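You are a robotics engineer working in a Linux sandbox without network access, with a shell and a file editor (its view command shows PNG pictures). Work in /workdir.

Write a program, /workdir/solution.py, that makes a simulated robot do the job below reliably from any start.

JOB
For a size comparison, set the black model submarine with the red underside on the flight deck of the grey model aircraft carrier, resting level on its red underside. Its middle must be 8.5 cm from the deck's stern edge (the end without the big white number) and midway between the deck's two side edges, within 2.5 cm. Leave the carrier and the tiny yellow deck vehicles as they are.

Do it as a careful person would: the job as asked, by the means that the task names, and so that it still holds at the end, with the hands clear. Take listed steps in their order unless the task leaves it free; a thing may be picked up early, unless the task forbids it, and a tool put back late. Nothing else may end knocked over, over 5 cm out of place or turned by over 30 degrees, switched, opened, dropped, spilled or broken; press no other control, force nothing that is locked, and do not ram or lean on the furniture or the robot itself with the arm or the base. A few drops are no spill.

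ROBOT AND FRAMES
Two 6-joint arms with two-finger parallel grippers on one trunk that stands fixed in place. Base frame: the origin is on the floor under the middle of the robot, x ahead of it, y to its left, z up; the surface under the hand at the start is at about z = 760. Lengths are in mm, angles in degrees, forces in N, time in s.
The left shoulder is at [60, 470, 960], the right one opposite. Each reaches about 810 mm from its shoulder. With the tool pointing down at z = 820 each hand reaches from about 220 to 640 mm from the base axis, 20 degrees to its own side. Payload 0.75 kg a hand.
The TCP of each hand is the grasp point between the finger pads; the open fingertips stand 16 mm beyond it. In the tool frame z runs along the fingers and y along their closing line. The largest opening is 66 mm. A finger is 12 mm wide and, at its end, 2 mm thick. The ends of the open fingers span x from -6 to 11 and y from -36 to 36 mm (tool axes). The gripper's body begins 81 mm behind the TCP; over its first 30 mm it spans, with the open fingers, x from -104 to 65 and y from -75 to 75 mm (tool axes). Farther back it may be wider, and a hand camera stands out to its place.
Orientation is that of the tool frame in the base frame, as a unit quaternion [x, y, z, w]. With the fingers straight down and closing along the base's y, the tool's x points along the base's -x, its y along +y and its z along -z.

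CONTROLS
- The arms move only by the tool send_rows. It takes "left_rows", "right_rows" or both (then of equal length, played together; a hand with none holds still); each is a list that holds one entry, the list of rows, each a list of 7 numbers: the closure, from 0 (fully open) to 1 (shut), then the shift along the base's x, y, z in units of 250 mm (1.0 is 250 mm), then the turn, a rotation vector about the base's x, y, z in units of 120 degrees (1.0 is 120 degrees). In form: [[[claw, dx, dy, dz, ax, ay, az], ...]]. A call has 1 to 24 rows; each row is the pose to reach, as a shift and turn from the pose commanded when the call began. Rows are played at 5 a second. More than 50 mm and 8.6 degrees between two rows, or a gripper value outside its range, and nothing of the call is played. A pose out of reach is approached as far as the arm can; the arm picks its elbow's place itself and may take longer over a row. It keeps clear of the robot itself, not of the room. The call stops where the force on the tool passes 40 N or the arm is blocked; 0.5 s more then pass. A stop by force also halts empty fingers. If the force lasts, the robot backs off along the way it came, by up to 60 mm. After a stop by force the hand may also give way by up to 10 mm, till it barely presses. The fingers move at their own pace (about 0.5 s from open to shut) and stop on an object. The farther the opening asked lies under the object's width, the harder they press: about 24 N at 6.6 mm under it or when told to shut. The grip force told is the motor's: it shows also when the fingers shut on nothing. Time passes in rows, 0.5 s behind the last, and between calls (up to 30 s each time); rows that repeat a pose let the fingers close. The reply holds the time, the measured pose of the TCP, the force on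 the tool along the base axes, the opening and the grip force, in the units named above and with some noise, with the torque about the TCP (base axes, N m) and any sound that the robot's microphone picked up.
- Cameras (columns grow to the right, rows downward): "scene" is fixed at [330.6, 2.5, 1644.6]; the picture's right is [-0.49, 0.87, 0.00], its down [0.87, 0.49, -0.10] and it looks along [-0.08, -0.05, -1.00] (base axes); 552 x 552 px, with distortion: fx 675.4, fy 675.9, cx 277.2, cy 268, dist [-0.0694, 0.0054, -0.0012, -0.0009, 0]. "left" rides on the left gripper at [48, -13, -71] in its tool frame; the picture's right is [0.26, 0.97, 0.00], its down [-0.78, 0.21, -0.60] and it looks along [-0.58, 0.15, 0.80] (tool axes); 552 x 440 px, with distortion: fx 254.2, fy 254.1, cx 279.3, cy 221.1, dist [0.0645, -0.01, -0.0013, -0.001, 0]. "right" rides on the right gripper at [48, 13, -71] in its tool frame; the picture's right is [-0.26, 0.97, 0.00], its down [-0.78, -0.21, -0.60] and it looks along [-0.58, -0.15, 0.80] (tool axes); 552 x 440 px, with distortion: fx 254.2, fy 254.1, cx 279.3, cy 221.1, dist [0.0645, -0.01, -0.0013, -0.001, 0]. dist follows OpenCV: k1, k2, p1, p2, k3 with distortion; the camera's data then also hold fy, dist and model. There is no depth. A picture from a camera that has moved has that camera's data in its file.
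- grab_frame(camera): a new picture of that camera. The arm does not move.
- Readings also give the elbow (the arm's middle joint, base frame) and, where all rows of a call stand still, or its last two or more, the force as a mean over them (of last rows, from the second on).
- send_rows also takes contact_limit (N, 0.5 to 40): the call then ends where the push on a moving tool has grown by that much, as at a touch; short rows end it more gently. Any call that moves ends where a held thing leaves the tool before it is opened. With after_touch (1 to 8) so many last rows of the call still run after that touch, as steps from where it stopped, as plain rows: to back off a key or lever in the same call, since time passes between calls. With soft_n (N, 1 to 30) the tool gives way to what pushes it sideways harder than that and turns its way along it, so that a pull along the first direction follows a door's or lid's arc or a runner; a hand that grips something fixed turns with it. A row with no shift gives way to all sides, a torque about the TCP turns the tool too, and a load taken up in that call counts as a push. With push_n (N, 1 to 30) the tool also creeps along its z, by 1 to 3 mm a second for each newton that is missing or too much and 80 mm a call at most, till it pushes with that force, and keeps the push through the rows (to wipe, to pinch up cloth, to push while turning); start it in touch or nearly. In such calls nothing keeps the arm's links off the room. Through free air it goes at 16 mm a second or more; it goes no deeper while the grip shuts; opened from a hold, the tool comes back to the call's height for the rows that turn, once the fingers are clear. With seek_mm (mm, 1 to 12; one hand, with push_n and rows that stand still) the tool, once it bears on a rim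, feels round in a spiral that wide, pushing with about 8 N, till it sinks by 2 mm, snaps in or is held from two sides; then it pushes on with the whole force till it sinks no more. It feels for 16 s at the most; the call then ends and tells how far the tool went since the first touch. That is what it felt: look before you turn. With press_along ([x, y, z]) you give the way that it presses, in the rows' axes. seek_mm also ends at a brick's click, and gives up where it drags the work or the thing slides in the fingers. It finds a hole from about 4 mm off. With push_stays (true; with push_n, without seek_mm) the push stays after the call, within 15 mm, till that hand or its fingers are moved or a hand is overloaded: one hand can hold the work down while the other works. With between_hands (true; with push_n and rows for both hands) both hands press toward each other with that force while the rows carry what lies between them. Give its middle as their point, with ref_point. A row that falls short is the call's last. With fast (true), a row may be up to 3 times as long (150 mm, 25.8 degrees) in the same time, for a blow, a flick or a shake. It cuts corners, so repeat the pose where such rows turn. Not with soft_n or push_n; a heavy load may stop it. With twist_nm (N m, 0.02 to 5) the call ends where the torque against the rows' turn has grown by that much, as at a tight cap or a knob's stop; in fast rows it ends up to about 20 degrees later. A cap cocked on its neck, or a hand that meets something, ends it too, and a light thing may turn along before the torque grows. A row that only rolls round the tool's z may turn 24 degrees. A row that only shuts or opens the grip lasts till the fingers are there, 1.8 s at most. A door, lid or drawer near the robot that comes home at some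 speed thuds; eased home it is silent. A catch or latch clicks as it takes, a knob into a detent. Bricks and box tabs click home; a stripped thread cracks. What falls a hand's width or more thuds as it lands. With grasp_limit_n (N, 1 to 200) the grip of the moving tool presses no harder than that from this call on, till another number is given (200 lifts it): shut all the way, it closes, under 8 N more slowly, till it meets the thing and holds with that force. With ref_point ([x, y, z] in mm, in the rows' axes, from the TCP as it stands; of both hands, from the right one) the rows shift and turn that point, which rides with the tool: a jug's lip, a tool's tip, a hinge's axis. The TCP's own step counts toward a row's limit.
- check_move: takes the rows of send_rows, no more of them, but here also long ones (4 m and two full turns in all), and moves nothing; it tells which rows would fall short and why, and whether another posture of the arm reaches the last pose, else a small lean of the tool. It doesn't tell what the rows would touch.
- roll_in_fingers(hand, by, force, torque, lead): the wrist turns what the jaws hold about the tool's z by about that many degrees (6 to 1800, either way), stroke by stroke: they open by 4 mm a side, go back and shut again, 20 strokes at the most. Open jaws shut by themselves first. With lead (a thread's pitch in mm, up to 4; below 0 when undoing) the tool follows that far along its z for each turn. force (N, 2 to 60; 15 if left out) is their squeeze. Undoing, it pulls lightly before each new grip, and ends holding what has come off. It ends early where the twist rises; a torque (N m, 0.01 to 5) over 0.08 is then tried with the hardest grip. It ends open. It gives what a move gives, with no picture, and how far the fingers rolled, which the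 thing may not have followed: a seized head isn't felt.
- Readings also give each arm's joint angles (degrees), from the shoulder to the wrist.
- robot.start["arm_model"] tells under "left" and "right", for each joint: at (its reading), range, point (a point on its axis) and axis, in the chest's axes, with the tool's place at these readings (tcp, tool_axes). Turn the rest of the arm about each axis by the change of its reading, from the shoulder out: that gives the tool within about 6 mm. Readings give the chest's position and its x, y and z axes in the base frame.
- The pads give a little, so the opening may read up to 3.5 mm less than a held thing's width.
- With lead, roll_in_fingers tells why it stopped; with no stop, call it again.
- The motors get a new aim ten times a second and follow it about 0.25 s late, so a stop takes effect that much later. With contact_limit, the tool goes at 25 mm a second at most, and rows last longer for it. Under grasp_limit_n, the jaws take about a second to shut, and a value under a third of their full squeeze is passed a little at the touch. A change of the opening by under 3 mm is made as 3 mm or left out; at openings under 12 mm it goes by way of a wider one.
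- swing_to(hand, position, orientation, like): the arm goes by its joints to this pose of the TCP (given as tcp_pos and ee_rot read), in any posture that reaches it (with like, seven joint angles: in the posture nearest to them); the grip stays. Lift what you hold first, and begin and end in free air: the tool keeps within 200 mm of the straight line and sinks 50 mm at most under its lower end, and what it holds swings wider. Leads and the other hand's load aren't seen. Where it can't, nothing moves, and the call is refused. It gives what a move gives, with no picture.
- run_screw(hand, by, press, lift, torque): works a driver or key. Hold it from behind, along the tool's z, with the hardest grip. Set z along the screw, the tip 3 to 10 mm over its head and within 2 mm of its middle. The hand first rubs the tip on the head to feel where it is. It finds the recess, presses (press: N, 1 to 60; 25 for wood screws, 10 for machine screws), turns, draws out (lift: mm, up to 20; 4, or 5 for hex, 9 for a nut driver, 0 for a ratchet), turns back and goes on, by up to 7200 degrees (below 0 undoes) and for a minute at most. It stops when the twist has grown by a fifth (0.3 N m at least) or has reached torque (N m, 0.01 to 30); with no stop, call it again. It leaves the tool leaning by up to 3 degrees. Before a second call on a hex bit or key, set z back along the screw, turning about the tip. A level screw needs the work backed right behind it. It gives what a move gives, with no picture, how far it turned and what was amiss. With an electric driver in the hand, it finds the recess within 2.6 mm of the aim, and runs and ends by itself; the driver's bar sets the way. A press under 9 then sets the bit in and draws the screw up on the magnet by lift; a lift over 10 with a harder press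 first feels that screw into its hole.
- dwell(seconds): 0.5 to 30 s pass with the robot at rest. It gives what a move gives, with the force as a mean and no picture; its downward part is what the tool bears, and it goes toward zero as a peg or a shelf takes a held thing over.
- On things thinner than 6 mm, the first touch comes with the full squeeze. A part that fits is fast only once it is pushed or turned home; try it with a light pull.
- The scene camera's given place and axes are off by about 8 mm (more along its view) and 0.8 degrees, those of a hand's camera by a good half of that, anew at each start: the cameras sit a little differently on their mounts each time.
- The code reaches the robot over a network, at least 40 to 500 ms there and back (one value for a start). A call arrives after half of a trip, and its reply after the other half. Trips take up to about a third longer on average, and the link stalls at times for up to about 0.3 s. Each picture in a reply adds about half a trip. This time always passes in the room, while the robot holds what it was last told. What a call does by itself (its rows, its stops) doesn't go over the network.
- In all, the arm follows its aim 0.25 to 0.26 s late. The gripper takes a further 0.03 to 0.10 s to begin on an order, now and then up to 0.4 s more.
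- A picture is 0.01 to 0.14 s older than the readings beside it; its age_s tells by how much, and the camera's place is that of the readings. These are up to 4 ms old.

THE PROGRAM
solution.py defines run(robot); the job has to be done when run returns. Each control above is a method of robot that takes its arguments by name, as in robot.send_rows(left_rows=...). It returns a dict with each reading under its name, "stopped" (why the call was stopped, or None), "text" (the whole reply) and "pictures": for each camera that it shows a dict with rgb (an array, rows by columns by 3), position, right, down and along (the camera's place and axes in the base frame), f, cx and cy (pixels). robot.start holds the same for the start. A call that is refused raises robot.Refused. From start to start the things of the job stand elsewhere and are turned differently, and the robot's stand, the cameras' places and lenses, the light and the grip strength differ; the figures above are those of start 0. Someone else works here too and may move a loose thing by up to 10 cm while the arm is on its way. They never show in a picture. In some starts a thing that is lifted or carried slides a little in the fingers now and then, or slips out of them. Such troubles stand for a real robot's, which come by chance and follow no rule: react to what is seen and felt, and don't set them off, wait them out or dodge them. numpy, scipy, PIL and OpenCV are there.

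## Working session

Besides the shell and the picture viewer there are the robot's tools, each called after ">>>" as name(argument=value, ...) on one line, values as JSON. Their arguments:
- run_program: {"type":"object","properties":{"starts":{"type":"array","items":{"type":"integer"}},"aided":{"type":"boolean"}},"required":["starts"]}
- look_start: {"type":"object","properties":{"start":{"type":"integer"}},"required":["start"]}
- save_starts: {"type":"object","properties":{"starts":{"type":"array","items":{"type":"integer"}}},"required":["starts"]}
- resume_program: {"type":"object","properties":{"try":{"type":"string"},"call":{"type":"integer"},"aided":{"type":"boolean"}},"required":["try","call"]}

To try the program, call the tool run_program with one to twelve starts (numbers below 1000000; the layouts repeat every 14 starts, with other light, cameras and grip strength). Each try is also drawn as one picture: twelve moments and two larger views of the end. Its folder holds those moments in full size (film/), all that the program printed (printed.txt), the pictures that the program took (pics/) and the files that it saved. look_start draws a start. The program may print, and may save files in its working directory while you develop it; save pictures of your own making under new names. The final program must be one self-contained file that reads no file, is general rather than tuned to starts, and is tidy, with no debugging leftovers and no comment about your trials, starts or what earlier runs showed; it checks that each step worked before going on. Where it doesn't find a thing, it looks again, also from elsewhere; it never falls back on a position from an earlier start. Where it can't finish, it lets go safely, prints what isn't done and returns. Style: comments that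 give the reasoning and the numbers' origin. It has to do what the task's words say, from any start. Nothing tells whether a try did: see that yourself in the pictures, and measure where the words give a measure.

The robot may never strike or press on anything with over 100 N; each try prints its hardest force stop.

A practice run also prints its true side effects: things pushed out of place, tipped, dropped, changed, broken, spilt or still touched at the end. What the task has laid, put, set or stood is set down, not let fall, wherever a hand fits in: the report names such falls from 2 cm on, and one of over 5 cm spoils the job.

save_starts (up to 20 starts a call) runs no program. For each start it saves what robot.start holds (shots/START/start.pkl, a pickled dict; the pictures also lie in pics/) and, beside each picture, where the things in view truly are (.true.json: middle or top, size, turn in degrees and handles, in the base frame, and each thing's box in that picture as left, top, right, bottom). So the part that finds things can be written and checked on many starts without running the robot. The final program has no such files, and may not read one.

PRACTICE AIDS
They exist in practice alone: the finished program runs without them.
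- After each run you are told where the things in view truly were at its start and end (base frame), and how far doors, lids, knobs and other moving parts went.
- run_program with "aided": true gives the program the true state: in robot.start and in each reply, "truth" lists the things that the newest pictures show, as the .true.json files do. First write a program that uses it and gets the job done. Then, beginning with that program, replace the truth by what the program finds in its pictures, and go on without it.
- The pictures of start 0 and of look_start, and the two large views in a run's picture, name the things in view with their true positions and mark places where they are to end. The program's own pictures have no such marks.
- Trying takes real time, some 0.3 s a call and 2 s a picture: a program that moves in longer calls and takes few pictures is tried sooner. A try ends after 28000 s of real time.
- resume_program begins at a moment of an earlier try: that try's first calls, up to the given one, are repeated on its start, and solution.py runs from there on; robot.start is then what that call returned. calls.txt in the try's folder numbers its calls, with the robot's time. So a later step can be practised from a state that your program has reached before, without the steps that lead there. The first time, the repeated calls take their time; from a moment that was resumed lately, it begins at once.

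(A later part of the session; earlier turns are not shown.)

>>> run_program(starts=[42,43,44,45,46,47,48,49,50,51,52,55], aided=true)

```text
start 42: the program ran to its end; ended at 233 s after 133 calls; force stops 0; side effects: none; picture: runs/018_start42/film.png
truly, at the start (base frame, mm): model submarine middle [299.0, -15.0, 777.0], turned 90.0 degrees; aft flight deck top [462.0, -15.0, 842.0], turned 90.0 degrees; tiny crash crane middle [477.0, -188.0, 852.0], turned 90.0 degrees; model aircraft carrier middle [464.0, -204.0, 856.0], turned 90.0 degrees; tiny tow tractor middle [461.0, -238.0, 847.0], turned 90.0 degrees; tiny tow tractor middle [478.0, -244.0, 847.0], turned 90.0 degrees; tiny fire truck middle [474.0, -272.0, 849.0], turned 90.0 degrees; sprue stub middle [472.0, -281.0, 848.0], turned 90.0 degrees; wooden display base middle [450.0, -219.0, 775.0], turned 90.0 degrees; ship nameplate middle [534.0, -206.0, 786.0], turned 90.0 degrees; tiny swept-wing attack jet middle [556.0, -278.0, 786.0], turned 89.0 degrees; sprue stub middle [586.0, -127.0, 762.0], turned 90.0 degrees; tiny tow tractor middle [593.0, -155.0, 764.0], turned 90.0 degrees; tiny folded-wing radar plane middle [595.0, -203.0, 772.0], turned 90.0 degrees; aircraft sprue middle [576.0, -256.0, 778.0], turned 90.0 degrees; short dark pinned offcut middle [563.0, -25.0, 764.0], turned 90.0 degrees
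truly, at the end (base frame, mm): model submarine middle [464.0, -16.0, 859.0], turned 90.0 degrees; aft flight deck top [462.0, -15.0, 842.0], turned 90.0 degrees; turntable platter middle [410.0, -715.0, 810.0], turned to -0.0 degrees (shut 0.0, open 360.0); display turntable middle [434.0, -715.0, 775.0], turned 90.0 degrees; turntable switch middle [513.0, -725.0, 795.0], slid to 0.0 (shut 0.0, open 10.0); sprue stub middle [472.0, -281.0, 848.0], turned 90.0 degrees; tiny fire truck middle [474.0, -272.0, 849.0], turned 90.0 degrees; history plaque middle [524.0, -361.0, 786.0], turned 90.0 degrees; tiny tow tractor middle [461.0, -238.0, 847.0], turned 90.0 degrees; tiny tow tractor middle [478.0, -244.0, 847.0], turned 90.0 degrees
truly, parts that move: dial turns from 0 (shut) to 355 (open) degrees: 0 at the start, 0 to 0 on the way, 0 at the end; booklet cover turns from 0 (shut) to 180 (open) degrees: -0 at the start, -0 to -0 on the way, -0 at the end; turntable platter turns from 0 (shut) to 360 (open) degrees: -0 at the start, -0 to -0 on the way, -0 at the end; turntable switch slides from 0 (shut) to 10 (open) mm: 0 at the start, 0 to 0 on the way, 0 at the end
Done: the submarine rests on the aft flight deck.

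start 43: the program ran to its end; ended at 156 s after 75 calls; force stops 0; side effects: none; picture: runs/018_start43/film.png
truly, at the start (base frame, mm): model submarine middle [343.0, 159.0, 777.0], turned 135.0 degrees; aft flight deck top [373.0, 351.0, 842.0], turned 135.0 degrees; tiny crash crane middle [506.0, 239.0, 852.0], turned 135.0 degrees; tiny tow tractor middle [530.0, 193.0, 847.0], turned 135.0 degrees; model aircraft carrier middle [508.0, 219.0, 856.0], turned 135.0 degrees; tiny tow tractor middle [546.0, 200.0, 847.0], turned 135.0 degrees; plain light sprue rod middle [397.0, 481.0, 764.0], turned 135.0 degrees; tiny fire truck middle [563.0, 178.0, 849.0], turned 135.0 degrees; thick dark runner with an end pin middle [429.0, 447.0, 765.0], turned 135.0 degrees; sprue stub middle [568.0, 170.0, 848.0], turned 135.0 degrees; light runner with three pins middle [415.0, 479.0, 765.0], turned 135.0 degrees; dark T-shaped runner middle [449.0, 441.0, 765.0], turned 135.0 degrees; long light runner with a short branch middle [440.0, 468.0, 765.0], turned 135.0 degrees; short light pinned offcut middle [460.0, 459.0, 764.0], turned 135.0 degrees; long light runner with a long branch middle [452.0, 471.0, 765.0], turned 135.0 degrees; stubby thick light offcut middle [440.0, 493.0, 765.0], turned 135.0 degrees
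truly, at the end (base frame, mm): model submarine middle [372.0, 356.0, 859.0], turned 135.0 degrees; aft flight deck top [373.0, 351.0, 842.0], turned 135.0 degrees; plain light sprue rod middle [397.0, 481.0, 764.0], turned 135.0 degrees; light runner with three pins middle [415.0, 479.0, 765.0], turned 135.0 degrees; booklet cover middle [436.0, 534.0, 763.0], turned to -0.0 degrees (shut 0.0, open 180.0); instruction booklet middle [436.0, 534.0, 761.0], turned 134.0 degrees; stubby thick light offcut middle [440.0, 493.0, 765.0], turned 135.0 degrees; thin dark sprue rod middle [437.0, 487.0, 764.0], turned 138.0 degrees; long light runner with a short branch middle [440.0, 468.0, 765.0], turned 135.0 degrees; dial middle [156.0, 735.0, 808.0], turned to 0.0 degrees (shut 0.0, open 355.0); thick dark runner with an end pin middle [429.0, 447.0, 765.0], turned 135.0 degrees; long light runner with a long branch middle [452.0, 471.0, 765.0], turned 135.0 degrees; thin dark sprue rod middle [455.0, 476.0, 764.0], turned 135.0 degrees; very thin light sprue rod middle [445.0, 454.0, 764.0], turned 135.0 degrees; short light pinned offcut middle [460.0, 459.0, 764.0], turned 135.0 degrees; dark T-shaped runner middle [449.0, 441.0, 765.0], turned 135.0 degrees
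truly, parts that move: booklet cover turns from 0 (shut) to 180 (open) degrees: -0 at the start, -0 to -0 on the way, -0 at the end; dial turns from 0 (shut) to 355 (open) degrees: 0 at the start, 0 to 0 on the way, 0 at the end
Done: the submarine rests on the aft flight deck.

start 44: the program ran to its end; ended at 372 s after 180 calls; force stops 0; side effects: none; picture: runs/018_start44/film.png
truly, at the start (base frame, mm): model submarine middle [391.0, -162.0, 777.0], turned 90.0 degrees; aft flight deck top [562.0, -15.0, 842.0], turned 90.0 degrees; tiny tow tractor middle [561.0, -238.0, 847.0], turned 90.0 degrees; tiny fire truck middle [574.0, -272.0, 849.0], turned 90.0 degrees; sprue stub middle [572.0, -282.0, 848.0], turned 90.0 degrees; tiny tow tractor middle [578.0, -244.0, 847.0], turned 90.0 degrees; sprue stub middle [580.0, -252.0, 844.0], turned 90.0 degrees; tiny crash crane middle [577.0, -188.0, 852.0], turned 90.0 degrees; model aircraft carrier middle [564.0, -204.0, 856.0], turned 90.0 degrees; wooden display base middle [549.0, -219.0, 775.0], turned 90.0 degrees; ship nameplate middle [634.0, -207.0, 786.0], turned 90.0 degrees; history plaque middle [624.0, -361.0, 786.0], turned 90.0 degrees; tiny wide-winged bomber middle [652.0, -220.0, 788.0], turned 90.0 degrees; tiny swept-wing attack jet middle [655.0, -278.0, 786.0], turned 89.0 degrees; tiny mid-size delta jet middle [655.0, -309.0, 786.0], turned 90.0 degrees; aircraft sprue middle [676.0, -256.0, 778.0], turned 90.0 degrees
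truly, at the end (base frame, mm): model submarine middle [563.0, -14.0, 859.0], turned 110.0 degrees; aft flight deck top [562.0, -15.0, 842.0], turned 90.0 degrees; turntable platter middle [510.0, -715.0, 810.0], turned to -0.0 degrees (shut 0.0, open 360.0); display turntable middle [534.0, -715.0, 775.0], turned 90.0 degrees
truly, parts that move: turntable platter turns from 0 (shut) to 360 (open) degrees: -0 at the start, -0 to -0 on the way, -0 at the end; booklet cover turns from 0 (shut) to 180 (open) degrees: -0 at the start, -0 to -0 on the way, -0 at the end
Not yet done: the submarine lies 182 mm off, rolled by 1 degrees.
Done: the submarine rests on the aft flight deck.

start 45: the program ran to its end; ended at 202 s after 98 calls; force stops 0; side effects: none; picture: runs/018_start45/film.png
truly, at the start (base frame, mm): model submarine middle [346.0, 49.0, 777.0], turned 90.0 degrees; aft flight deck top [512.0, 35.0, 842.0], turned 90.0 degrees; model aircraft carrier middle [514.0, -154.0, 856.0], turned 90.0 degrees; tiny crash crane middle [527.0, -138.0, 852.0], turned 90.0 degrees; tiny tow tractor middle [511.0, -188.0, 847.0], turned 90.0 degrees; tiny tow tractor middle [528.0, -194.0, 847.0], turned 90.0 degrees; tiny fire truck middle [524.0, -222.0, 849.0], turned 90.0 degrees; sprue stub middle [522.0, -232.0, 848.0], turned 90.0 degrees; wooden display base middle [499.0, -169.0, 775.0], turned 90.0 degrees; ship nameplate middle [584.0, -157.0, 786.0], turned 90.0 degrees; sprue stub middle [619.0, -82.0, 767.0], turned 90.0 degrees; short dark pinned offcut middle [613.0, 25.0, 764.0], turned 90.0 degrees; sprue stub middle [636.0, -77.0, 762.0], turned 90.0 degrees; aircraft sprue middle [626.0, -206.0, 778.0], turned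 90.0 degrees; thick dark runner with an end pin middle [619.0, 62.0, 765.0], turned 90.0 degrees; dark T-shaped runner middle [629.0, 45.0, 765.0], turned 90.0 degrees
truly, at the end (base frame, mm): model submarine middle [514.0, 40.0, 859.0], turned 90.0 degrees; aft flight deck top [512.0, 35.0, 842.0], turned 90.0 degrees; turntable platter middle [460.0, -665.0, 810.0], turned to -0.0 degrees (shut 0.0, open 360.0); display turntable middle [484.0, -665.0, 775.0], turned 90.0 degrees; turntable switch middle [563.0, -675.0, 795.0], slid to 0.0 (shut 0.0, open 10.0); mixer cup middle [425.0, -895.0, 821.0], turned to -0.0 degrees (shut 0.0, open 360.0)
truly, parts that move: dial turns from 0 (shut) to 355 (open) degrees: 0 at the start, 0 to 0 on the way, 0 at the end; booklet cover turns from 0 (shut) to 180 (open) degrees: -0 at the start, -0 to -0 on the way, -0 at the end; turntable platter turns from 0 (shut) to 360 (open) degrees: -0 at the start, -0 to -0 on the way, -0 at the end; turntable switch slides from 0 (shut) to 10 (open) mm: 0 at the start, 0 to 0 on the way, 0 at the end; mixer cup turns from 0 (shut) to 360 (open) degrees: -0 at the start, -0 to -0 on the way, -0 at the end
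Done: the submarine rests on the aft flight deck.

start 46: the program ran to its end; ended at 149 s after 76 calls; force stops 0; side effects: none; picture: runs/018_start46/film.png
truly, at the start (base frame, mm): model submarine middle [300.0, 157.0, 777.0], turned 135.0 degrees; aft flight deck top [373.0, 351.0, 842.0], turned 135.0 degrees; plain light sprue rod middle [397.0, 481.0, 764.0], turned 135.0 degrees; light runner with three pins middle [415.0, 479.0, 765.0], turned 135.0 degrees; thick dark runner with an end pin middle [429.0, 447.0, 765.0], turned 135.0 degrees; thin dark sprue rod middle [437.0, 487.0, 764.0], turned 138.0 degrees; long light runner with a short branch middle [440.0, 468.0, 765.0], turned 135.0 degrees; stubby thick light offcut middle [440.0, 493.0, 765.0], turned 135.0 degrees; dark T-shaped runner middle [449.0, 441.0, 765.0], turned 135.0 degrees; booklet cover middle [436.0, 534.0, 763.0], turned to -0.0 degrees (shut 0.0, open 180.0); long light runner with a long branch middle [452.0, 471.0, 765.0], turned 135.0 degrees; instruction booklet middle [436.0, 534.0, 761.0], turned 134.0 degrees; thin dark sprue rod middle [455.0, 476.0, 764.0], turned 135.0 degrees; short light pinned offcut middle [460.0, 459.0, 764.0], turned 135.0 degrees; sprue corner middle [506.0, 418.0, 762.0], turned 135.0 degrees; model aircraft carrier middle [508.0, 219.0, 856.0], turned 135.0 degrees
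truly, at the end (base frame, mm): model submarine middle [373.0, 354.0, 859.0], turned 135.0 degrees; aft flight deck top [373.0, 351.0, 842.0], turned 135.0 degrees; plain light sprue rod middle [397.0, 481.0, 764.0], turned 135.0 degrees; light runner with three pins middle [415.0, 479.0, 765.0], turned 135.0 degrees; booklet cover middle [436.0, 534.0, 763.0], turned to -0.0 degrees (shut 0.0, open 180.0); instruction booklet middle [436.0, 534.0, 761.0], turned 134.0 degrees; stubby thick light offcut middle [440.0, 493.0, 765.0], turned 135.0 degrees; thin dark sprue rod middle [437.0, 487.0, 764.0], turned 138.0 degrees; long light runner with a short branch middle [440.0, 468.0, 765.0], turned 135.0 degrees; thick dark runner with an end pin middle [429.0, 447.0, 765.0], turned 135.0 degrees; long light runner with a long branch middle [452.0, 471.0, 765.0], turned 135.0 degrees; thin dark sprue rod middle [455.0, 476.0, 764.0], turned 135.0 degrees; very thin light sprue rod middle [445.0, 454.0, 764.0], turned 135.0 degrees; dark T-shaped runner middle [449.0, 441.0, 765.0], turned 135.0 degrees; short light pinned offcut middle [460.0, 459.0, 764.0], turned 135.0 degrees; short dark pinned offcut middle [451.0, 416.0, 764.0], turned 135.0 degrees
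truly, parts that move: booklet cover turns from 0 (shut) to 180 (open) degrees: -0 at the start, -0 to -0 on the way, -0 at the end; dial turns from 0 (shut) to 355 (open) degrees: 0 at the start, 0 to 0 on the way, 0 at the end
Done: the submarine rests on the aft flight deck.

start 47: the program ran to its end; ended at 208 s after 110 calls; force stops 0; side effects: none; picture: runs/018_start47/film.png
truly, at the start (base frame, mm): model submarine middle [387.0, -15.0, 777.0], turned 90.0 degrees; aft flight deck top [562.0, -15.0, 842.0], turned 90.0 degrees; tiny tow tractor middle [561.0, -238.0, 847.0], turned 90.0 degrees; model aircraft carrier middle [564.0, -204.0, 856.0], turned 90.0 degrees; tiny crash crane middle [577.0, -188.0, 852.0], turned 90.0 degrees; tiny tow tractor middle [578.0, -244.0, 847.0], turned 90.0 degrees; tiny fire truck middle [574.0, -272.0, 849.0], turned 90.0 degrees; sprue stub middle [572.0, -282.0, 848.0], turned 90.0 degrees; wooden display base middle [549.0, -219.0, 775.0], turned 90.0 degrees; ship nameplate middle [634.0, -207.0, 786.0], turned 90.0 degrees; tiny wide-winged bomber middle [652.0, -220.0, 788.0], turned 90.0 degrees
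truly, at the end (base frame, mm): model submarine middle [562.0, -15.0, 859.0], turned 110.0 degrees; aft flight deck top [562.0, -15.0, 842.0], turned 90.0 degrees; turntable platter middle [510.0, -715.0, 810.0], turned to -0.0 degrees (shut 0.0, open 360.0); display turntable middle [534.0, -715.0, 775.0], turned 90.0 degrees
truly, parts that move: turntable platter turns from 0 (shut) to 360 (open) degrees: -0 at the start, -0 to -0 on the way, -0 at the end; dial turns from 0 (shut) to 355 (open) degrees: 0 at the start, 0 to 0 on the way, 0 at the end; booklet cover turns from 0 (shut) to 180 (open) degrees: -0 at the start, -0 to -0 on the way, -0 at the end
Done: the submarine rests on the aft flight deck.

start 48: the program ran to its end; ended at 234 s after 104 calls; force stops 0; side effects: none; picture: runs/018_start48/film.png
truly, at the start (base frame, mm): model submarine middle [371.0, -109.0, 777.0], turned 90.0 degrees; aft flight deck top [512.0, -15.0, 842.0], turned 90.0 degrees; tiny tow tractor middle [511.0, -238.0, 847.0], turned 90.0 degrees; tiny fire truck middle [524.0, -272.0, 849.0], turned 90.0 degrees; tiny tow tractor middle [528.0, -244.0, 847.0], turned 90.0 degrees; sprue stub middle [522.0, -281.0, 848.0], turned 90.0 degrees; tiny crash crane middle [527.0, -188.0, 852.0], turned 90.0 degrees; model aircraft carrier middle [514.0, -204.0, 856.0], turned 90.0 degrees; wooden display base middle [500.0, -219.0, 775.0], turned 90.0 degrees; history plaque middle [574.0, -361.0, 786.0], turned 90.0 degrees; aircraft sprue middle [626.0, -256.0, 778.0], turned 90.0 degrees; dark runner with a middle pin middle [613.0, -195.0, 765.0], turned 90.0 degrees; sanding stick middle [619.0, -252.0, 761.0], turned 90.0 degrees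; tiny folded-wing radar plane middle [645.0, -203.0, 772.0], turned 90.0 degrees; tiny narrow delta jet middle [653.0, -236.0, 769.0], turned 90.0 degrees; tiny short-winged fighter middle [652.0, -273.0, 768.0], turned 90.0 degrees
truly, at the end (base frame, mm): model submarine middle [510.0, -15.0, 859.0], turned 99.0 degrees; aft flight deck top [512.0, -15.0, 842.0], turned 90.0 degrees; turntable platter middle [460.0, -715.0, 810.0], turned to -0.0 degrees (shut 0.0, open 360.0); display turntable middle [484.0, -715.0, 775.0], turned 90.0 degrees; turntable switch middle [563.0, -725.0, 795.0], slid to 0.0 (shut 0.0, open 10.0); sprue stub middle [522.0, -281.0, 848.0], turned 90.0 degrees; tiny fire truck middle [524.0, -272.0, 849.0], turned 90.0 degrees
truly, parts that move: dial turns from 0 (shut) to 355 (open) degrees: 0 at the start, 0 to 0 on the way, 0 at the end; turntable platter turns from 0 (shut) to 360 (open) degrees: -0 at the start, -0 to -0 on the way, -0 at the end; booklet cover turns from 0 (shut) to 180 (open) degrees: -0 at the start, -0 to -0 on the way, -0 at the end; turntable switch slides from 0 (shut) to 10 (open) mm: 0 at the start, 0 to 0 on the way, 0 at the end
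Done: the submarine rests on the aft flight deck.

start 49: the program ran to its end; ended at 169 s after 82 calls; force stops 0; side effects: none; picture: runs/018_start49/film.png
truly, at the start (base frame, mm): model submarine middle [338.0, -88.0, 777.0], turned 90.0 degrees; aft flight deck top [512.0, 35.0, 842.0], turned 90.0 degrees; tiny tow tractor middle [511.0, -188.0, 847.0], turned 90.0 degrees; tiny crash crane middle [527.0, -138.0, 852.0], turned 90.0 degrees; model aircraft carrier middle [514.0, -154.0, 856.0], turned 90.0 degrees; tiny tow tractor middle [528.0, -194.0, 847.0], turned 90.0 degrees; tiny fire truck middle [524.0, -222.0, 849.0], turned 90.0 degrees; sprue stub middle [530.0, -202.0, 844.0], turned 90.0 degrees; sprue stub middle [522.0, -231.0, 848.0], turned 90.0 degrees; wooden display base middle [500.0, -169.0, 775.0], turned 90.0 degrees; ship nameplate middle [584.0, -156.0, 786.0], turned 90.0 degrees; tiny wide-winged bomber middle [603.0, -170.0, 788.0], turned 90.0 degrees; tiny swept-wing attack jet middle [606.0, -228.0, 786.0], turned 89.0 degrees; history plaque middle [574.0, -311.0, 786.0], turned 90.0 degrees; tiny mid-size delta jet middle [605.0, -259.0, 786.0], turned 90.0 degrees; dark runner with a middle pin middle [613.0, -145.0, 765.0], turned 90.0 degrees
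truly, at the end (base frame, mm): model submarine middle [514.0, 39.0, 859.0], turned 90.0 degrees; aft flight deck top [512.0, 35.0, 842.0], turned 90.0 degrees; turntable platter middle [460.0, -665.0, 810.0], turned to -0.0 degrees (shut 0.0, open 360.0); display turntable middle [484.0, -665.0, 775.0], turned 90.0 degrees; turntable switch middle [563.0, -675.0, 795.0], slid to 0.0 (shut 0.0, open 10.0); mixer cup middle [425.0, -895.0, 821.0], turned to -0.0 degrees (shut 0.0, open 360.0)
truly, parts that move: turntable platter turns from 0 (shut) to 360 (open) degrees: -0 at the start, -0 to -0 on the way, -0 at the end; turntable switch slides from 0 (shut) to 10 (open) mm: 0 at the start, 0 to 0 on the way, 0 at the end; booklet cover turns from 0 (shut) to 180 (open) degrees: -0 at the start, -0 to -0 on the way, -0 at the end; mixer cup turns from 0 (shut) to 360 (open) degrees: -0 at the start, -0 to -0 on the way, -0 at the end
Done: the submarine rests on the aft flight deck.

start 50: the program ran to its end; ended at 260 s after 112 calls; force stops 0; side effects: none; picture: runs/018_start50/film.png
truly, at the start (base frame, mm): model submarine middle [304.0, 178.0, 777.0], turned 135.0 degrees; aft flight deck top [337.0, 387.0, 842.0], turned 135.0 degrees; thick dark runner with an end pin middle [394.0, 482.0, 765.0], turned 135.0 degrees; dark T-shaped runner middle [413.0, 477.0, 765.0], turned 135.0 degrees; short dark pinned offcut middle [416.0, 451.0, 764.0], turned 135.0 degrees; very thin light sprue rod middle [410.0, 489.0, 764.0], turned 135.0 degrees; long light runner with a short branch middle [404.0, 504.0, 765.0], turned 135.0 degrees; tiny crash crane middle [470.0, 274.0, 852.0], turned 135.0 degrees; short light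 pinned offcut middle [424.0, 494.0, 764.0], turned 135.0 degrees; long light runner with a long branch middle [417.0, 507.0, 765.0], turned 135.0 degrees; light runner with three pins middle [380.0, 514.0, 765.0], turned 135.0 degrees; plain light sprue rod middle [362.0, 516.0, 764.0], turned 135.0 degrees; thin dark sprue rod middle [420.0, 511.0, 764.0], turned 135.0 degrees; thin dark sprue rod middle [401.0, 523.0, 764.0], turned 138.0 degrees; stubby thick light offcut middle [405.0, 529.0, 765.0], turned 135.0 degrees; sprue corner middle [471.0, 453.0, 762.0], turned 135.0 degrees
truly, at the end (base frame, mm): model submarine middle [337.0, 392.0, 859.0], turned 135.0 degrees; aft flight deck top [337.0, 387.0, 842.0], turned 135.0 degrees; plain light sprue rod middle [362.0, 516.0, 764.0], turned 135.0 degrees; light runner with three pins middle [380.0, 514.0, 765.0], turned 135.0 degrees; booklet cover middle [401.0, 570.0, 763.0], turned to -0.0 degrees (shut 0.0, open 180.0); stubby thick light offcut middle [405.0, 529.0, 765.0], turned 135.0 degrees; thin dark sprue rod middle [401.0, 523.0, 764.0], turned 138.0 degrees; instruction booklet middle [401.0, 570.0, 761.0], turned 134.0 degrees; long light runner with a short branch middle [404.0, 504.0, 765.0], turned 135.0 degrees; thick dark runner with an end pin middle [394.0, 482.0, 765.0], turned 135.0 degrees; long light runner with a long branch middle [417.0, 507.0, 765.0], turned 135.0 degrees; thin dark sprue rod middle [420.0, 511.0, 764.0], turned 135.0 degrees; very thin light sprue rod middle [410.0, 489.0, 764.0], turned 135.0 degrees; dark T-shaped runner middle [413.0, 477.0, 765.0], turned 135.0 degrees; short light pinned offcut middle [424.0, 494.0, 764.0], turned 135.0 degrees; short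 dark pinned offcut middle [416.0, 451.0, 764.0], turned 135.0 degrees
truly, parts that move: booklet cover turns from 0 (shut) to 180 (open) degrees: -0 at the start, -0 to -0 on the way, -0 at the end
Done: the submarine rests on the aft flight deck.

start 51: the program ran to its end; ended at 192 s after 81 calls; force stops 0; side effects: none; picture: runs/018_start51/film.png
truly, at the start (base frame, mm): model submarine middle [302.0, -21.0, 777.0], turned 90.0 degrees; aft flight deck top [462.0, -15.0, 842.0], turned 90.0 degrees; tiny tow tractor middle [461.0, -238.0, 847.0], turned 90.0 degrees; tiny crash crane middle [477.0, -188.0, 852.0], turned 90.0 degrees; tiny tow tractor middle [478.0, -244.0, 847.0], turned 90.0 degrees; model aircraft carrier middle [464.0, -204.0, 856.0], turned 90.0 degrees; sprue stub middle [480.0, -252.0, 844.0], turned 90.0 degrees; tiny fire truck middle [474.0, -272.0, 849.0], turned 90.0 degrees; sprue stub middle [472.0, -282.0, 848.0], turned 90.0 degrees; wooden display base middle [449.0, -219.0, 775.0], turned 90.0 degrees; aircraft sprue middle [576.0, -256.0, 778.0], turned 90.0 degrees; history plaque middle [524.0, -361.0, 786.0], turned 90.0 degrees; tiny folded-wing radar plane middle [595.0, -203.0, 772.0], turned 90.0 degrees; sprue stub middle [592.0, -165.0, 762.0], turned 90.0 degrees; tiny narrow delta jet middle [603.0, -236.0, 769.0], turned 90.0 degrees; sprue stub middle [599.0, -124.0, 762.0], turned 90.0 degrees
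truly, at the end (base frame, mm): model submarine middle [462.0, -11.0, 859.0], turned 90.0 degrees; aft flight deck top [462.0, -15.0, 842.0], turned 90.0 degrees; turntable platter middle [410.0, -715.0, 810.0], turned to -0.0 degrees (shut 0.0, open 360.0); display turntable middle [434.0, -715.0, 775.0], turned 90.0 degrees; turntable switch middle [513.0, -725.0, 795.0], slid to 0.0 (shut 0.0, open 10.0); sprue stub middle [472.0, -282.0, 848.0], turned 90.0 degrees; tiny fire truck middle [474.0, -272.0, 849.0], turned 90.0 degrees; dial middle [580.0, 410.0, 808.0], turned to 0.0 degrees (shut 0.0, open 355.0); history plaque middle [524.0, -361.0, 786.0], turned 90.0 degrees; tiny tow tractor middle [461.0, -238.0, 847.0], turned 90.0 degrees; masking tape middle [600.0, 550.0, 772.0], turned 90.0 degrees; tiny tow tractor middle [478.0, -244.0, 847.0], turned 90.0 degrees; kitchen timer middle [580.0, 410.0, 777.0], turned 90.0 degrees
truly, parts that move: booklet cover turns from 0 (shut) to 180 (open) degrees: -0 at the start, -0 to -0 on the way, -0 at the end; dial turns from 0 (shut) to 355 (open) degrees: 0 at the start, 0 to 0 on the way, 0 at the end; turntable platter turns from 0 (shut) to 360 (open) degrees: -0 at the start, -0 to -0 on the way, -0 at the end; turntable switch slides from 0 (shut) to 10 (open) mm: 0 at the start, 0 to 0 on the way, 0 at the end
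Done: the submarine rests on the aft flight deck.

start 52: the program ran to its end; ended at 176 s after 81 calls; force stops 0; side effects: none; picture: runs/018_start52/film.png
truly, at the start (base frame, mm): model submarine middle [300.0, -76.0, 777.0], turned 90.0 degrees; aft flight deck top [462.0, 85.0, 842.0], turned 90.0 degrees; tiny tow tractor middle [461.0, -138.0, 847.0], turned 90.0 degrees; tiny fire truck middle [474.0, -172.0, 849.0], turned 90.0 degrees; sprue stub middle [472.0, -181.0, 848.0], turned 90.0 degrees; tiny tow tractor middle [478.0, -144.0, 847.0], turned 90.0 degrees; tiny crash crane middle [477.0, -88.0, 852.0], turned 90.0 degrees; model aircraft carrier middle [464.0, -104.0, 856.0], turned 90.0 degrees; wooden display base middle [450.0, -119.0, 775.0], turned 90.0 degrees; history plaque middle [524.0, -261.0, 786.0], turned 90.0 degrees; tiny wide-winged bomber middle [553.0, -120.0, 788.0], turned 90.0 degrees; tiny swept-wing attack jet middle [555.0, -178.0, 786.0], turned 89.0 degrees; plain light sprue rod middle [571.0, 160.0, 764.0], turned 90.0 degrees; thick dark runner with an end pin middle [569.0, 113.0, 765.0], turned 90.0 degrees; tiny mid-size delta jet middle [555.0, -209.0, 786.0], turned 90.0 degrees; light runner with three pins middle [582.0, 145.0, 765.0], turned 90.0 degrees
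truly, at the end (base frame, mm): model submarine middle [463.0, 87.0, 859.0], turned 90.0 degrees; aft flight deck top [462.0, 85.0, 842.0], turned 90.0 degrees; turntable platter middle [410.0, -615.0, 810.0], turned to -0.0 degrees (shut 0.0, open 360.0); display turntable middle [434.0, -615.0, 775.0], turned 90.0 degrees; turntable switch middle [513.0, -625.0, 795.0], slid to 0.0 (shut 0.0, open 10.0); mixer cup middle [375.0, -845.0, 821.0], turned to -0.0 degrees (shut 0.0, open 360.0); dial middle [580.0, 510.0, 808.0], turned to 0.0 degrees (shut 0.0, open 355.0); kitchen timer middle [580.0, 510.0, 777.0], turned 90.0 degrees; brush pot middle [550.0, -740.0, 807.0], turned 90.0 degrees; paint mixer middle [400.0, -850.0, 786.0], turned 90.0 degrees
truly, parts that move: dial turns from 0 (shut) to 355 (open) degrees: 0 at the start, 0 to 0 on the way, 0 at the end; turntable platter turns from 0 (shut) to 360 (open) degrees: -0 at the start, -0 to -0 on the way, -0 at the end; booklet cover turns from 0 (shut) to 180 (open) degrees: -0 at the start, -0 to -0 on the way, -0 at the end; turntable switch slides from 0 (shut) to 10 (open) mm: 0 at the start, 0 to 0 on the way, 0 at the end; mixer cup turns from 0 (shut) to 360 (open) degrees: -0 at the start, -0 to -0 on the way, -0 at the end
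Done: the submarine rests on the aft flight deck.

start 55: the program ran to its end; ended at 218 s after 94 calls; force stops 0; side effects: none; picture: runs/018_start55/film.png
truly, at the start (base frame, mm): model submarine middle [370.0, 9.0, 777.0], turned 90.0 degrees; aft flight deck top [512.0, -15.0, 842.0], turned 90.0 degrees; model aircraft carrier middle [514.0, -204.0, 856.0], turned 90.0 degrees; tiny crash crane middle [527.0, -188.0, 852.0], turned 90.0 degrees; tiny tow tractor middle [511.0, -238.0, 847.0], turned 90.0 degrees; tiny tow tractor middle [528.0, -244.0, 847.0], turned 90.0 degrees; sprue stub middle [530.0, -252.0, 844.0], turned 90.0 degrees; tiny fire truck middle [524.0, -272.0, 849.0], turned 90.0 degrees; sprue stub middle [522.0, -282.0, 848.0], turned 90.0 degrees; wooden display base middle [499.0, -219.0, 775.0], turned 90.0 degrees; ship nameplate middle [584.0, -207.0, 786.0], turned 90.0 degrees; plain light sprue rod middle [621.0, 59.0, 764.0], turned 90.0 degrees; thick dark runner with an end pin middle [619.0, 12.0, 765.0], turned 90.0 degrees; tiny wide-winged bomber middle [602.0, -220.0, 788.0], turned 90.0 degrees; short dark pinned offcut middle [613.0, -25.0, 764.0], turned 90.0 degrees; long light runner with a short branch middle [642.0, 20.0, 765.0], turned 90.0 degrees
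truly, at the end (base frame, mm): model submarine middle [515.0, -15.0, 859.0], turned 90.0 degrees; aft flight deck top [512.0, -15.0, 842.0], turned 90.0 degrees; turntable platter middle [460.0, -715.0, 810.0], turned to -0.0 degrees (shut 0.0, open 360.0); display turntable middle [484.0, -715.0, 775.0], turned 90.0 degrees; turntable switch middle [563.0, -725.0, 795.0], slid to 0.0 (shut 0.0, open 10.0); sprue stub middle [522.0, -282.0, 848.0], turned 90.0 degrees; tiny fire truck middle [524.0, -272.0, 849.0], turned 90.0 degrees
truly, parts that move: dial turns from 0 (shut) to 355 (open) degrees: 0 at the start, 0 to 0 on the way, 0 at the end; turntable platter turns from 0 (shut) to 360 (open) degrees: -0 at the start, -0 to -0 on the way, -0 at the end; turntable switch slides from 0 (shut) to 10 (open) mm: 0 at the start, 0 to 0 on the way, 0 at the end; booklet cover turns from 0 (shut) to 180 (open) degrees: -0 at the start, -0 to -0 on the way, -0 at the end
Done: the submarine rests on the aft flight deck.
```

```bash
cd /workdir; python3 dev/brief.py runs/018_* | cut -c1-175
```

```text
== runs/018_start42 Done: the submarine rests on the aft flight deck.
  13.3 PLAN left turn 0 pitch 30 along 4 lean 0 open 40 depth 6.5 -> 0 [0.6 -167.0 -73.0] -0.0   P0 299 -15 777 y90 t0 | 462 -15 842 y90
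  64.2 PLAN left turn 0 pitch 30 along 4 lean 0 open 40 depth 6.5 -> 0 [0.6 -167.0 -73.0] -0.0 
  103.8 push 0.03 height 3.01 drift [3.2 1.1 1.7] [1.2 -1.0 1.4] misses 1.23 0.85 0.98 1.43 1.09 0.18
  132.5 push 0.09 height 1.82 drift [8.6 3.0 1.5] [1.4 -3.4 0.4] misses 3.21 2.73 1.27 -0.23
  136.7 GRIP wanted 0 got 12.93 in tool [-17.0 0.4 2.5] jump [-0.3 1.2 -0.2]   P11 295 -15 777 y89 t14 | 462 -15 842 y90
  150.5 push 2.17 height 1.47 drift [8.5 0.4 1.6] [-0.3 2.0 -0.2] misses -1.85 -1.56 -0.45 0.74 1.21 0.9 0.24
  155.3 GRIP wanted 0 got 10.82 in tool [-16.6 0.1 3.0] jump [-0.1 0.2 -0.1]   P13 298 -15 777 y89 t11 | 462 -15 842 y90
  163.2 push 1.79 height 2.07 drift [7.8 0.1 1.3] [0.6 1.6 0.8] misses -1.58 -0.31 0.1
  168.6 GRIP wanted 0 got -5.89 in tool [-16.7 -0.3 3.0] jump [0.4 -0.4 0.0]   P15 303 -15 777 y89 t7 | 462 -15 842 y90
    179.3 held 0.73 3 17.4 [317.9 -4.9 879.1] [-90.1 2.7 -5.5] moved [0.1 0.2 -3.2 -4.9 -0.9 0.3] P18 313 -8 887 y90 t8 | 462 -15 842 y90
  209.0 released, tips 5.26   P22 465 -16 869 y90 t2 | 462 -15 842 y90
  216.9 result [2.8 -0.9 0.5] -1.65   P24 464 -16 859 y90 t2 | 462 -15 842 y90
== runs/018_start43 Done: the submarine rests on the aft flight deck.
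  12.3 PLAN left turn 180 pitch 10 along 4 lean 5 open 40 depth 6.1 -> 0 [117.7 -158.9 -73.0] -0.0   P0 343 159 777 y135 t0 | 373 351 842 y135
  59.0 PLAN left turn 180 pitch 10 along 4 lean 5 open 40 depth 6.1 -> 0 [117.7 -158.9 -73.0] 0.0 
  96.8 push -0.43 height 0.36 drift [-1.9 0.9 0.2] [-0.4 -1.1 0.1] misses -1.26 -0.72 -0.13
  101.7 GRIP wanted 5 got 2.0 in tool [-0.5 0.2 12.0] jump [0.0 0.0 0.0] 
  140.4 released, tips 5.54   P17 373 356 868 y135 t3 | 373 351 842 y135
  148.3 result [-2.0 0.4 -0.6] -0.91   P19 372 356 859 y135 t3 | 373 351 842 y135
== runs/018_start44 Not yet done: the submarine lies 182 mm off, rolled by 1 degrees.
Done: the submarine rests on the aft flight deck.
  12.7 PLAN left turn 0 pitch 45 along -20 lean 10 open 40 depth 4.2 -> 0 [151.3 -176.0 -73.0] 20.0   P0 391 -162 777 y90 t0 | 562 -15 842 y90
  67.5 PLAN left turn 0 pitch 45 along -20 lean 10 open 40 depth 4.2 -> 0 [151.3 -176.0 -73.0] 20.0 
  90.0 PLAN right turn 180 pitch 20 along 4 lean 0 open 40 depth 6.5 -> 0 [208.8 -169.1 -69.8] -0.0   P6 394 -220 777 y90 t2 | 562 -15 842 y90
  137.4 PLAN right turn 180 pitch 20 along 4 lean 0 open 40 depth 6.5 -> 0 [208.8 -169.1 -69.8] 0.0 
  175.1 push 0.38 height 1.05 drift [-0.8 2.1 1.1] [0.0 -1.9 -0.0] misses -1.74 -1.58 0.25
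  180.7 GRIP wanted 0 got 1.85 in tool [-2.6 -0.3 12.2] jump [1.6 -0.1 -0.2] 
    192.0 held 0.75 3 17.4 [404.1 -14.6 791.4] [-90.8 -4.5 3.1] moved [0.1 -0.0 -2.4 5.6 -0.3 -0.1] P18 401 -14 798 y90 t6 | 562 -15 842 y90
  213.4 released, tips 14.13   P21 397 -11 783 y90 t1 | 562 -15 842 y90
  221.3 result [-2.4 -163.1 -81.7] 1.39   P24 401 -8 777 y90 t0 | 562 -15 842 y90
  221.3 PLAN left turn 0 pitch 45 along -20 lean 0 open 40 depth 6.5 -> 0 [-2.4 -163.1 -72.7] 20.0 
  267.1 PLAN left turn 0 pitch 45 along -20 lean 0 open 40 depth 6.5 -> 0 [-2.4 -163.1 -72.7] 20.0 
  302.4 push -0.37 height -0.58 drift [-0.0 -0.5 -0.4] [-0.2 -0.1 -0.2] misses -0.11 -0.22
  307.5 GRIP wanted 0 got -2.42 in tool [9.9 0.2 19.3] jump [0.3 -0.2 -0.1]   P33 400 -8 778 y90 t0 | 562 -15 842 y90
  344.9 released, tips 3.19   P41 562 -14 870 y110 t3 | 562 -15 842 y90
  353.4 result [1.2 -0.9 -1.5] 1.72   P43 563 -14 859 y110 t3 | 562 -15 842 y90
== runs/018_start45 Done: the submarine rests on the aft flight deck.
  13.6 PLAN left turn 0 pitch 35 along 4 lean 0 open 40 depth 6.5 -> 0 [-11.1 -166.6 -73.0] 0.0   P0 346 49 777 y90 t0 | 512 35 842 y90
  65.5 PLAN left turn 0 pitch 35 along 4 lean 0 open 40 depth 6.5 -> 0 [-11.1 -166.6 -73.0] -0.0 
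  86.1 PLAN left turn 0 pitch 35 along 4 lean 0 open 40 depth 6.5 -> 0 [60.7 -173.2 -71.7] -0.0   P6 341 -24 777 y90 t6 | 512 35 842 y90
  132.8 push 1.09 height 0.37 drift [0.0 -1.2 0.2] [-0.2 1.7 0.2] misses -2.35 -0.67 -0.68 -0.42 0.99 1.11 -0.62 -0.59
  137.7 GRIP wanted 0 got 5.66 in tool [-9.6 0.1 5.4] jump [0.7 0.2 0.1]   P12 341 -24 777 y90 t5 | 512 35 842 y90
  178.0 released, tips 3.96   P20 514 39 865 y90 t1 | 512 35 842 y90
  186.7 result [-3.4 -0.2 -0.1] -0.05   P22 514 40 859 y90 t1 | 512 35 842 y90
== runs/018_start46 Done: the submarine rests on the aft flight deck.
  10.2 PLAN left turn 180 pitch 10 along 4 lean 0 open 40 depth 6.5 -> 0 [85.5 -192.8 -73.0] -0.0   P0 300 157 777 y135 t0 | 373 351 842 y135
  54.2 PLAN left turn 180 pitch 10 along 4 lean 0 open 40 depth 6.5 -> 0 [85.5 -192.8 -73.0] 0.0 
  91.3 push 0.31 height 1.38 drift [1.4 0.8 1.1] [1.3 -0.6 0.3] misses -0.47 0.51 0.43 0.23
  96.4 GRIP wanted 0 got 1.15 in tool [4.2 0.3 13.8] jump [0.1 0.5 -0.5]   P9 301 158 777 y135 t1 | 373 351 842 y135
  96.4 carrier (0.84, 37911) [-5.5 3.5 0.0 0.0 0.0 0.1]   P10 301 158 777 y135 t1
    110.8 held 0.89 3 17.2 [263.0 251.4 873.2] [-45.5 -3.6 1.0] moved [-0.1 -0.1 -3.6 2.6 2.9 -0.3] P13 261 246 883 y135 t4 | 373 351 842 y135
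    116.7 held 0.69 3 16.2 [367.4 361.0 868.2] [-46.1 -4.5 0.0] moved [-0.2 0.0 -3.2 -0.3 0.6 -0.1] P14 368 354 878 y135 t5 | 373 351 842 y135
  133.2 released, tips 13.24   P17 374 355 866 y135 t2 | 373 351 842 y135
  140.9 result [0.7 -0.3 -0.1] -0.36   P19 373 354 859 y135 t2 | 373 351 842 y135
== runs/018_start47 Done: the submarine rests on the aft flight deck.
  13.7 PLAN left turn 0 pitch 45 along -20 lean 0 open 40 depth 6.5 -> 0 [3.0 -178.6 -73.0] 20.0   P0 387 -15 777 y90 t0 | 562 -15 842 y90
  66.2 PLAN left turn 0 pitch 45 along -20 lean 0 open 40 depth 6.5 -> 0 [3.0 -178.6 -73.0] 20.0 
  113.4 push -0.21 height -0.44 drift [3.4 4.7 0.2] [-0.6 -4.8 -0.6] misses 5.12 -0.03
  118.5 GRIP wanted 0 got 16.95 in tool [7.6 0.5 17.6] jump [-0.1 0.1 -0.1]   P10 384 -15 777 y90 t16 | 562 -15 842 y90
  125.1 push 2.83 height -0.0 drift [2.1 0.1 0.2] [-0.1 2.4 -0.2] misses -2.8 -0.15
  130.2 GRIP wanted 0 got 9.65 in tool [6.8 0.1 17.8] jump [0.5 -0.7 0.1]   P12 389 -15 777 y90 t8 | 562 -15 842 y90
  139.4 push 1.57 height 0.1 drift [2.5 0.1 -0.0] [0.1 1.4 0.1] misses -1.34 -1.09 -0.6 0.18
  144.8 GRIP wanted 0 got 0.36 in tool [7.2 -0.1 17.4] jump [1.2 -0.3 0.3]   P14 392 -16 779 y90 t2 | 562 -15 842 y90
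  183.4 released, tips 8.04   P22 562 -13 864 y111 t1 | 562 -15 842 y90
  191.3 result [1.7 -2.4 -1.6] 0.37   P24 562 -15 859 y110 t1 | 562 -15 842 y90
== runs/018_start48 Done: the submarine rests on the aft flight deck.
  13.7 PLAN left turn 0 pitch 35 along -20 lean 5 open 28 depth 6.5 -> 0 [95.8 -141.9 -73.0] 10.0   P0 371 -109 777 y90 t0 | 512 -15 842 y90
  72.6 PLAN left turn 0 pitch 35 along -20 lean 5 open 28 depth 6.5 -> 0 [95.8 -141.9 -73.0] 10.0 
  97.8 PLAN left turn 0 pitch 40 along 4 lean 0 open 28 depth 6.5 -> 0 [27.1 -147.3 -72.9] 10.0   P6 364 -39 777 y90 t7 | 512 -15 842 y90
  143.1 push 1.12 height 0.76 drift [-1.1 0.3 1.3] [-1.1 0.7 -0.6] misses -0.79 -0.5 -0.12
  148.3 GRIP wanted 0 got 8.67 in tool [-7.3 0.2 5.7] jump [1.4 0.0 0.2]   P12 365 -40 778 y90 t8 | 512 -15 842 y90
  159.4 push 1.46 height 2.38 drift [-2.7 0.0 1.1] [1.2 1.5 1.3] misses -1.39 0.59 0.46 0.16
  164.5 GRIP wanted 0 got -0.28 in tool [-6.8 -0.1 6.4] jump [-1.4 0.5 0.1]   P14 367 -41 778 y90 t0 | 512 -15 842 y90
  205.4 released, tips 5.98   P22 510 -15 867 y99 t1 | 512 -15 842 y90
  214.5 result [0.9 -4.1 -0.7] 0.9   P24 510 -15 859 y99 t0 | 512 -15 842 y90
== runs/018_start49 Done: the submarine rests on the aft flight deck.
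  13.8 PLAN left turn 0 pitch 40 along 4 lean 0 open 40 depth 6.5 -> 0 [124.8 -178.7 -73.0] -0.0   P0 338 -88 777 y90 t0 | 512 35 842 y90
  63.9 PLAN left turn 0 pitch 40 along 4 lean 0 open 40 depth 6.5 -> 0 [124.8 -178.7 -73.0] -0.0 
  99.6 push -0.18 height 2.0 drift [-3.3 -1.4 1.2] [0.8 1.1 0.8] misses -1.37 -1.02 1.09 0.99 -0.18
  104.7 GRIP wanted 0 got 1.44 in tool [-7.3 0.1 7.0] jump [-0.2 1.3 -0.1]   P9 336 -87 777 y90 t1 | 512 35 842 y90
  145.1 released, tips 7.96   P17 514 39 865 y90 t1 | 512 35 842 y90
  153.5 result [-1.9 -1.2 0.1] -0.63   P19 514 39 859 y90 t1 | 512 35 842 y90
== runs/018_start50 Done: the submarine rests on the aft flight deck.
  10.8 PLAN left turn 180 pitch 10 along 4 lean 0 open 40 depth 6.5 -> 0 [125.4 -173.5 -73.0] -0.0   P0 304 178 777 y135 t0 | 337 387 842 y135
  56.2 PLAN left turn 180 pitch 10 along 4 lean 0 open 40 depth 6.5 -> 0 [125.4 -173.5 -73.0] -0.0 
    79.6 spot 0.45 3 [330.6 226.3 761.6] [-43.1 -4.8 85.6] moved [36.9 48.7 -5.5] P6 254 250 775 y133 t41 | 337 387 842 y135
    89.0 spot 0.52 0 [322.1 218.9 763.9] [-41.8 -0.8 0.0] moved [28.4 41.3 -3.2] P7 254 250 775 y133 t41 | 337 387 842 y135
  129.3 PLAN left turn 180 pitch 10 along 4 lean 5 open 40 depth 6.1 -> 0 [35.5 -149.8 -70.0] -0.0   P11 254 250 775 y133 t41 | 337 387 842 y135
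  166.2 PLAN left turn 180 pitch 10 along 4 lean 5 open 40 depth 6.1 -> 0 [35.5 -149.8 -70.0] 0.0 
  205.6 push 6.51 height 1.14 drift [-1.1 -2.8 0.2] [1.7 8.5 0.9] misses 9.41 0.23
  210.4 GRIP wanted 5 got 0.77 in tool [2.2 0.4 14.2] jump [-0.3 0.7 -0.3]   P20 264 258 778 y132 t2 | 337 387 842 y135
  242.1 released, tips 6.6   P25 336 391 867 y135 t3 | 337 387 842 y135
  250.4 result [-2.3 0.2 -0.6] -3.73   P27 337 392 859 y135 t7 | 337 387 842 y135
== runs/018_start51 Done: the submarine rests on the aft flight deck.
  13.9 PLAN left turn 0 pitch 30 along 4 lean 0 open 40 depth 6.5 -> 0 [7.3 -158.9 -73.0] -0.0   P0 302 -21 777 y90 t0 | 462 -15 842 y90
  67.2 PLAN left turn 0 pitch 30 along 4 lean 0 open 40 depth 6.5 -> 0 [7.3 -158.9 -73.0] 0.0 
  109.5 push 0.02 height 2.25 drift [0.9 2.4 1.4] [1.1 -2.4 0.9] misses 2.46 0.66 -0.02
  115.0 GRIP wanted 0 got -0.62 in tool [-11.3 0.1 7.5] jump [0.4 0.3 -0.4]   P9 301 -21 778 y90 t1 | 462 -15 842 y90
  162.6 released, tips 7.32   P17 462 -11 867 y90 t1 | 462 -15 842 y90
  172.5 result [-2.2 -2.4 -0.1] 0.77   P19 462 -11 859 y90 t0 | 462 -15 842 y90
== runs/018_start52 Done: the submarine rests on the aft flight deck.
  13.7 PLAN left turn 0 pitch 30 along 4 lean 5 open 40 depth 6.1 -> 0 [160.2 -160.6 -73.0] 0.0   P0 300 -76 777 y90 t0 | 462 85 842 y90
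  67.1 PLAN left turn 0 pitch 30 along 4 lean 5 open 40 depth 6.1 -> 0 [160.2 -160.6 -73.0] 0.0 
  103.0 push -0.71 height 1.51 drift [-1.3 0.6 1.1] [0.8 -1.5 0.4] misses 1.39 1.42 -0.12
  108.4 GRIP wanted 5 got 7.4 in tool [-8.6 -0.0 8.5] jump [-0.7 0.1 -0.2]   P9 298 -75 777 y90 t6 | 462 85 842 y90
  151.2 released, tips 6.67   P17 463 88 867 y90 t2 | 462 85 842 y90
  159.9 result [-0.2 -1.3 0.4] 0.09   P19 463 87 859 y90 t2 | 462 85 842 y90
== runs/018_start55 Done: the submarine rests on the aft flight deck.
  14.0 PLAN left turn 0 pitch 35 along -20 lean 5 open 28 depth 6.5 -> 0 [-20.3 -141.1 -73.0] 10.0   P0 370 9 777 y90 t0 | 512 -15 842 y90
  71.9 PLAN left turn 0 pitch 35 along -20 lean 5 open 28 depth 6.5 -> 0 [-20.3 -141.1 -73.0] 10.0 
  101.8 PLAN left turn 0 pitch 45 along -8 lean 0 open 40 depth 6.5 -> 0 [16.2 -182.4 -72.9] 0.0   P6 330 -30 777 y84 t23 | 512 -15 842 y90
  147.5 push 3.58 height -0.74 drift [-1.3 0.3 -0.2] [-0.7 3.2 -0.5] misses -3.17 -1.76 -1.63 0.45 0.27
  152.8 GRIP wanted 0 got 5.02 in tool [3.4 0.2 11.6] jump [-0.1 0.5 0.1]   P12 335 -31 778 y85 t5 | 512 -15 842 y90
  192.8 released, tips 4.3   P20 515 -15 867 y90 t0 | 512 -15 842 y90
  202.1 result [0.7 0.3 -0.2] 1.12   P22 515 -15 859 y90 t0 | 512 -15 842 y90
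```

```bash
cd /workdir; awk '$1>88 && $1<120' runs/018_start47/notes.txt | sed 's/  */ /g' | cut -c1-200;  awk '$1>86 && $1<138' runs/018_start42/notes.txt | sed 's/  */ /g' | cut -c1-200
```

```text
 88.1 PIC 7 left [([387.0, -15.0, 777.0], 90.0, 0), ([562.0, -15.0, 842.0], 90.0, None)]
 88.1 spot 0.99 3 [384.5 -16.2 767.8] [-89.9 -0.6 -0.9] moved [-0.3 -0.1 0.0]
 96.0 lower 6.23 left 0.44 sent 7.64 lead [ 0.1 1.1 -0.2 0.1 -0.2 -0.3]
 97.2 relaxed 0.87
 98.3 PIC 8 left [([387.0, -15.0, 777.0], 90.0, 0), ([562.0, -15.0, 842.0], 90.0, None)]
 98.3 spot 0.99 3 [384.5 -16.2 767.7] [-89.9 -0.6 -1.7] moved [-0.0 -0.1 -0.1]
108.6 lower 0.99 left -2.29 sent 9.28 lead [ 0.0 0.6 -0.1 -0.7 -0.1 0.3]
109.7 relaxed -0.81
110.8 PIC 9 left [([387.0, -15.0, 777.0], 90.0, 0), ([562.0, -15.0, 842.0], 90.0, None)]
110.8 spot 0.97 3 [384.7 -16.1 767.6] [-89.9 -0.6 -1.2] moved [ 0.2 0.1 -0.1]
110.8 miss 5.12
113.4 miss -0.03
113.4 push -0.21 height -0.44 drift [3.4 4.7 0.2] [-0.6 -4.8 -0.6]
116.3 opening 0 17.7 6.5 None
117.5 opening 0 17.2 15.3 None
118.5 PIC 10 left [([384.0, -15.0, 777.0], 90.0, 16), ([562.0, -15.0, 842.0], 90.0, None)]
118.5 held 0.85 3 17.2 [383.8 -16.7 767.9] [-90.6 -0.8 17.0] moved [ -0.5 -0.6 0.1 0.2 -18.2 -0.7]
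118.5 GRIP wanted 0 got 16.95 in tool [ 7.6 0.5 17.6] jump [-0.1 0.1 -0.1]
 86.6 PIC 7 left [([299.0, -15.0, 777.0], 90.0, 0), ([462.0, -15.0, 842.0], 90.0, None)]
 86.6 spot 0.99 3 [305.0 -11.3 769.4] [-89.8 -0.0 0.4] moved [ 0.3 -0.4 0.5]
 93.5 lower 8.22 left 0.33 sent 8.11 lead [ 0.0 1.1 0.4 0.2 0.4 -0.0]
 94.7 relaxed 0.24
 95.7 PIC 8 left [([299.0, -15.0, 777.0], 90.0, 0), ([462.0, -15.0, 842.0], 90.0, None)]
 95.7 spot 0.98 3 [305.1 -11.5 769.3] [-89.9 -0.0 0.2] moved [ 0.1 -0.2 -0.1]
 95.7 miss 1.23
 98.3 miss 0.85
100.3 miss 0.98
101.5 miss 1.43
102.6 miss 1.09
103.8 miss 0.18
103.8 push 0.03 height 3.01 drift [3.2 1.1 1.7] [ 1.2 -1.0 1.4]
112.0 lower 2.01 left 0.8 sent 10.44 lead [ 0.0 1.0 0.0 -0.0 0.1 -0.4]
113.2 relaxed 1.3
114.2 PIC 9 left [([299.0, -15.0, 777.0], 90.0, 0), ([462.0, -15.0, 842.0], 90.0, None)]
114.2 spot 1.0 3 [305.3 -11.7 769.5] [-89.8 0.2 0.3] moved [ 0.2 -0.2 0.2]
125.9 lower 1.0 left 0.8 sent 9.12 lead [ 0.0 0.9 -0.1 0.7 0.1 -0.2]
127.0 relaxed 0.31
128.1 PIC 10 left [([299.0, -15.0, 777.0], 90.0, 0), ([462.0, -15.0, 842.0], 90.0, None)]
128.1 spot 0.94 3 [305.0 -11.8 769.5] [-89.9 0.0 0.5] moved [-0.3 -0.1 0.0]
128.1 miss 3.21
130.1 miss 2.73
131.3 miss 1.27
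132.5 miss -0.23
132.5 push 0.09 height 1.82 drift [8.6 3.0 1.5] [ 1.4 -3.4 0.4]
134.4 opening 0 17.8 5.3 None
135.6 opening 0 17.4 13.9 None
136.7 PIC 11 left [([295.0, -15.0, 777.0], 89.0, 14), ([462.0, -15.0, 842.0], 90.0, None)]
136.7 held 0.97 3 17.4 [303.3 -12.5 770.0] [-90.9 0.4 12.9] moved [ -0.4 -0.7 0.5 -0.5 -12.4 -0.9]
136.7 GRIP wanted 0 got 12.93 in tool [-17.0 0.4 2.5] jump [-0.3 1.2 -0.2]
```

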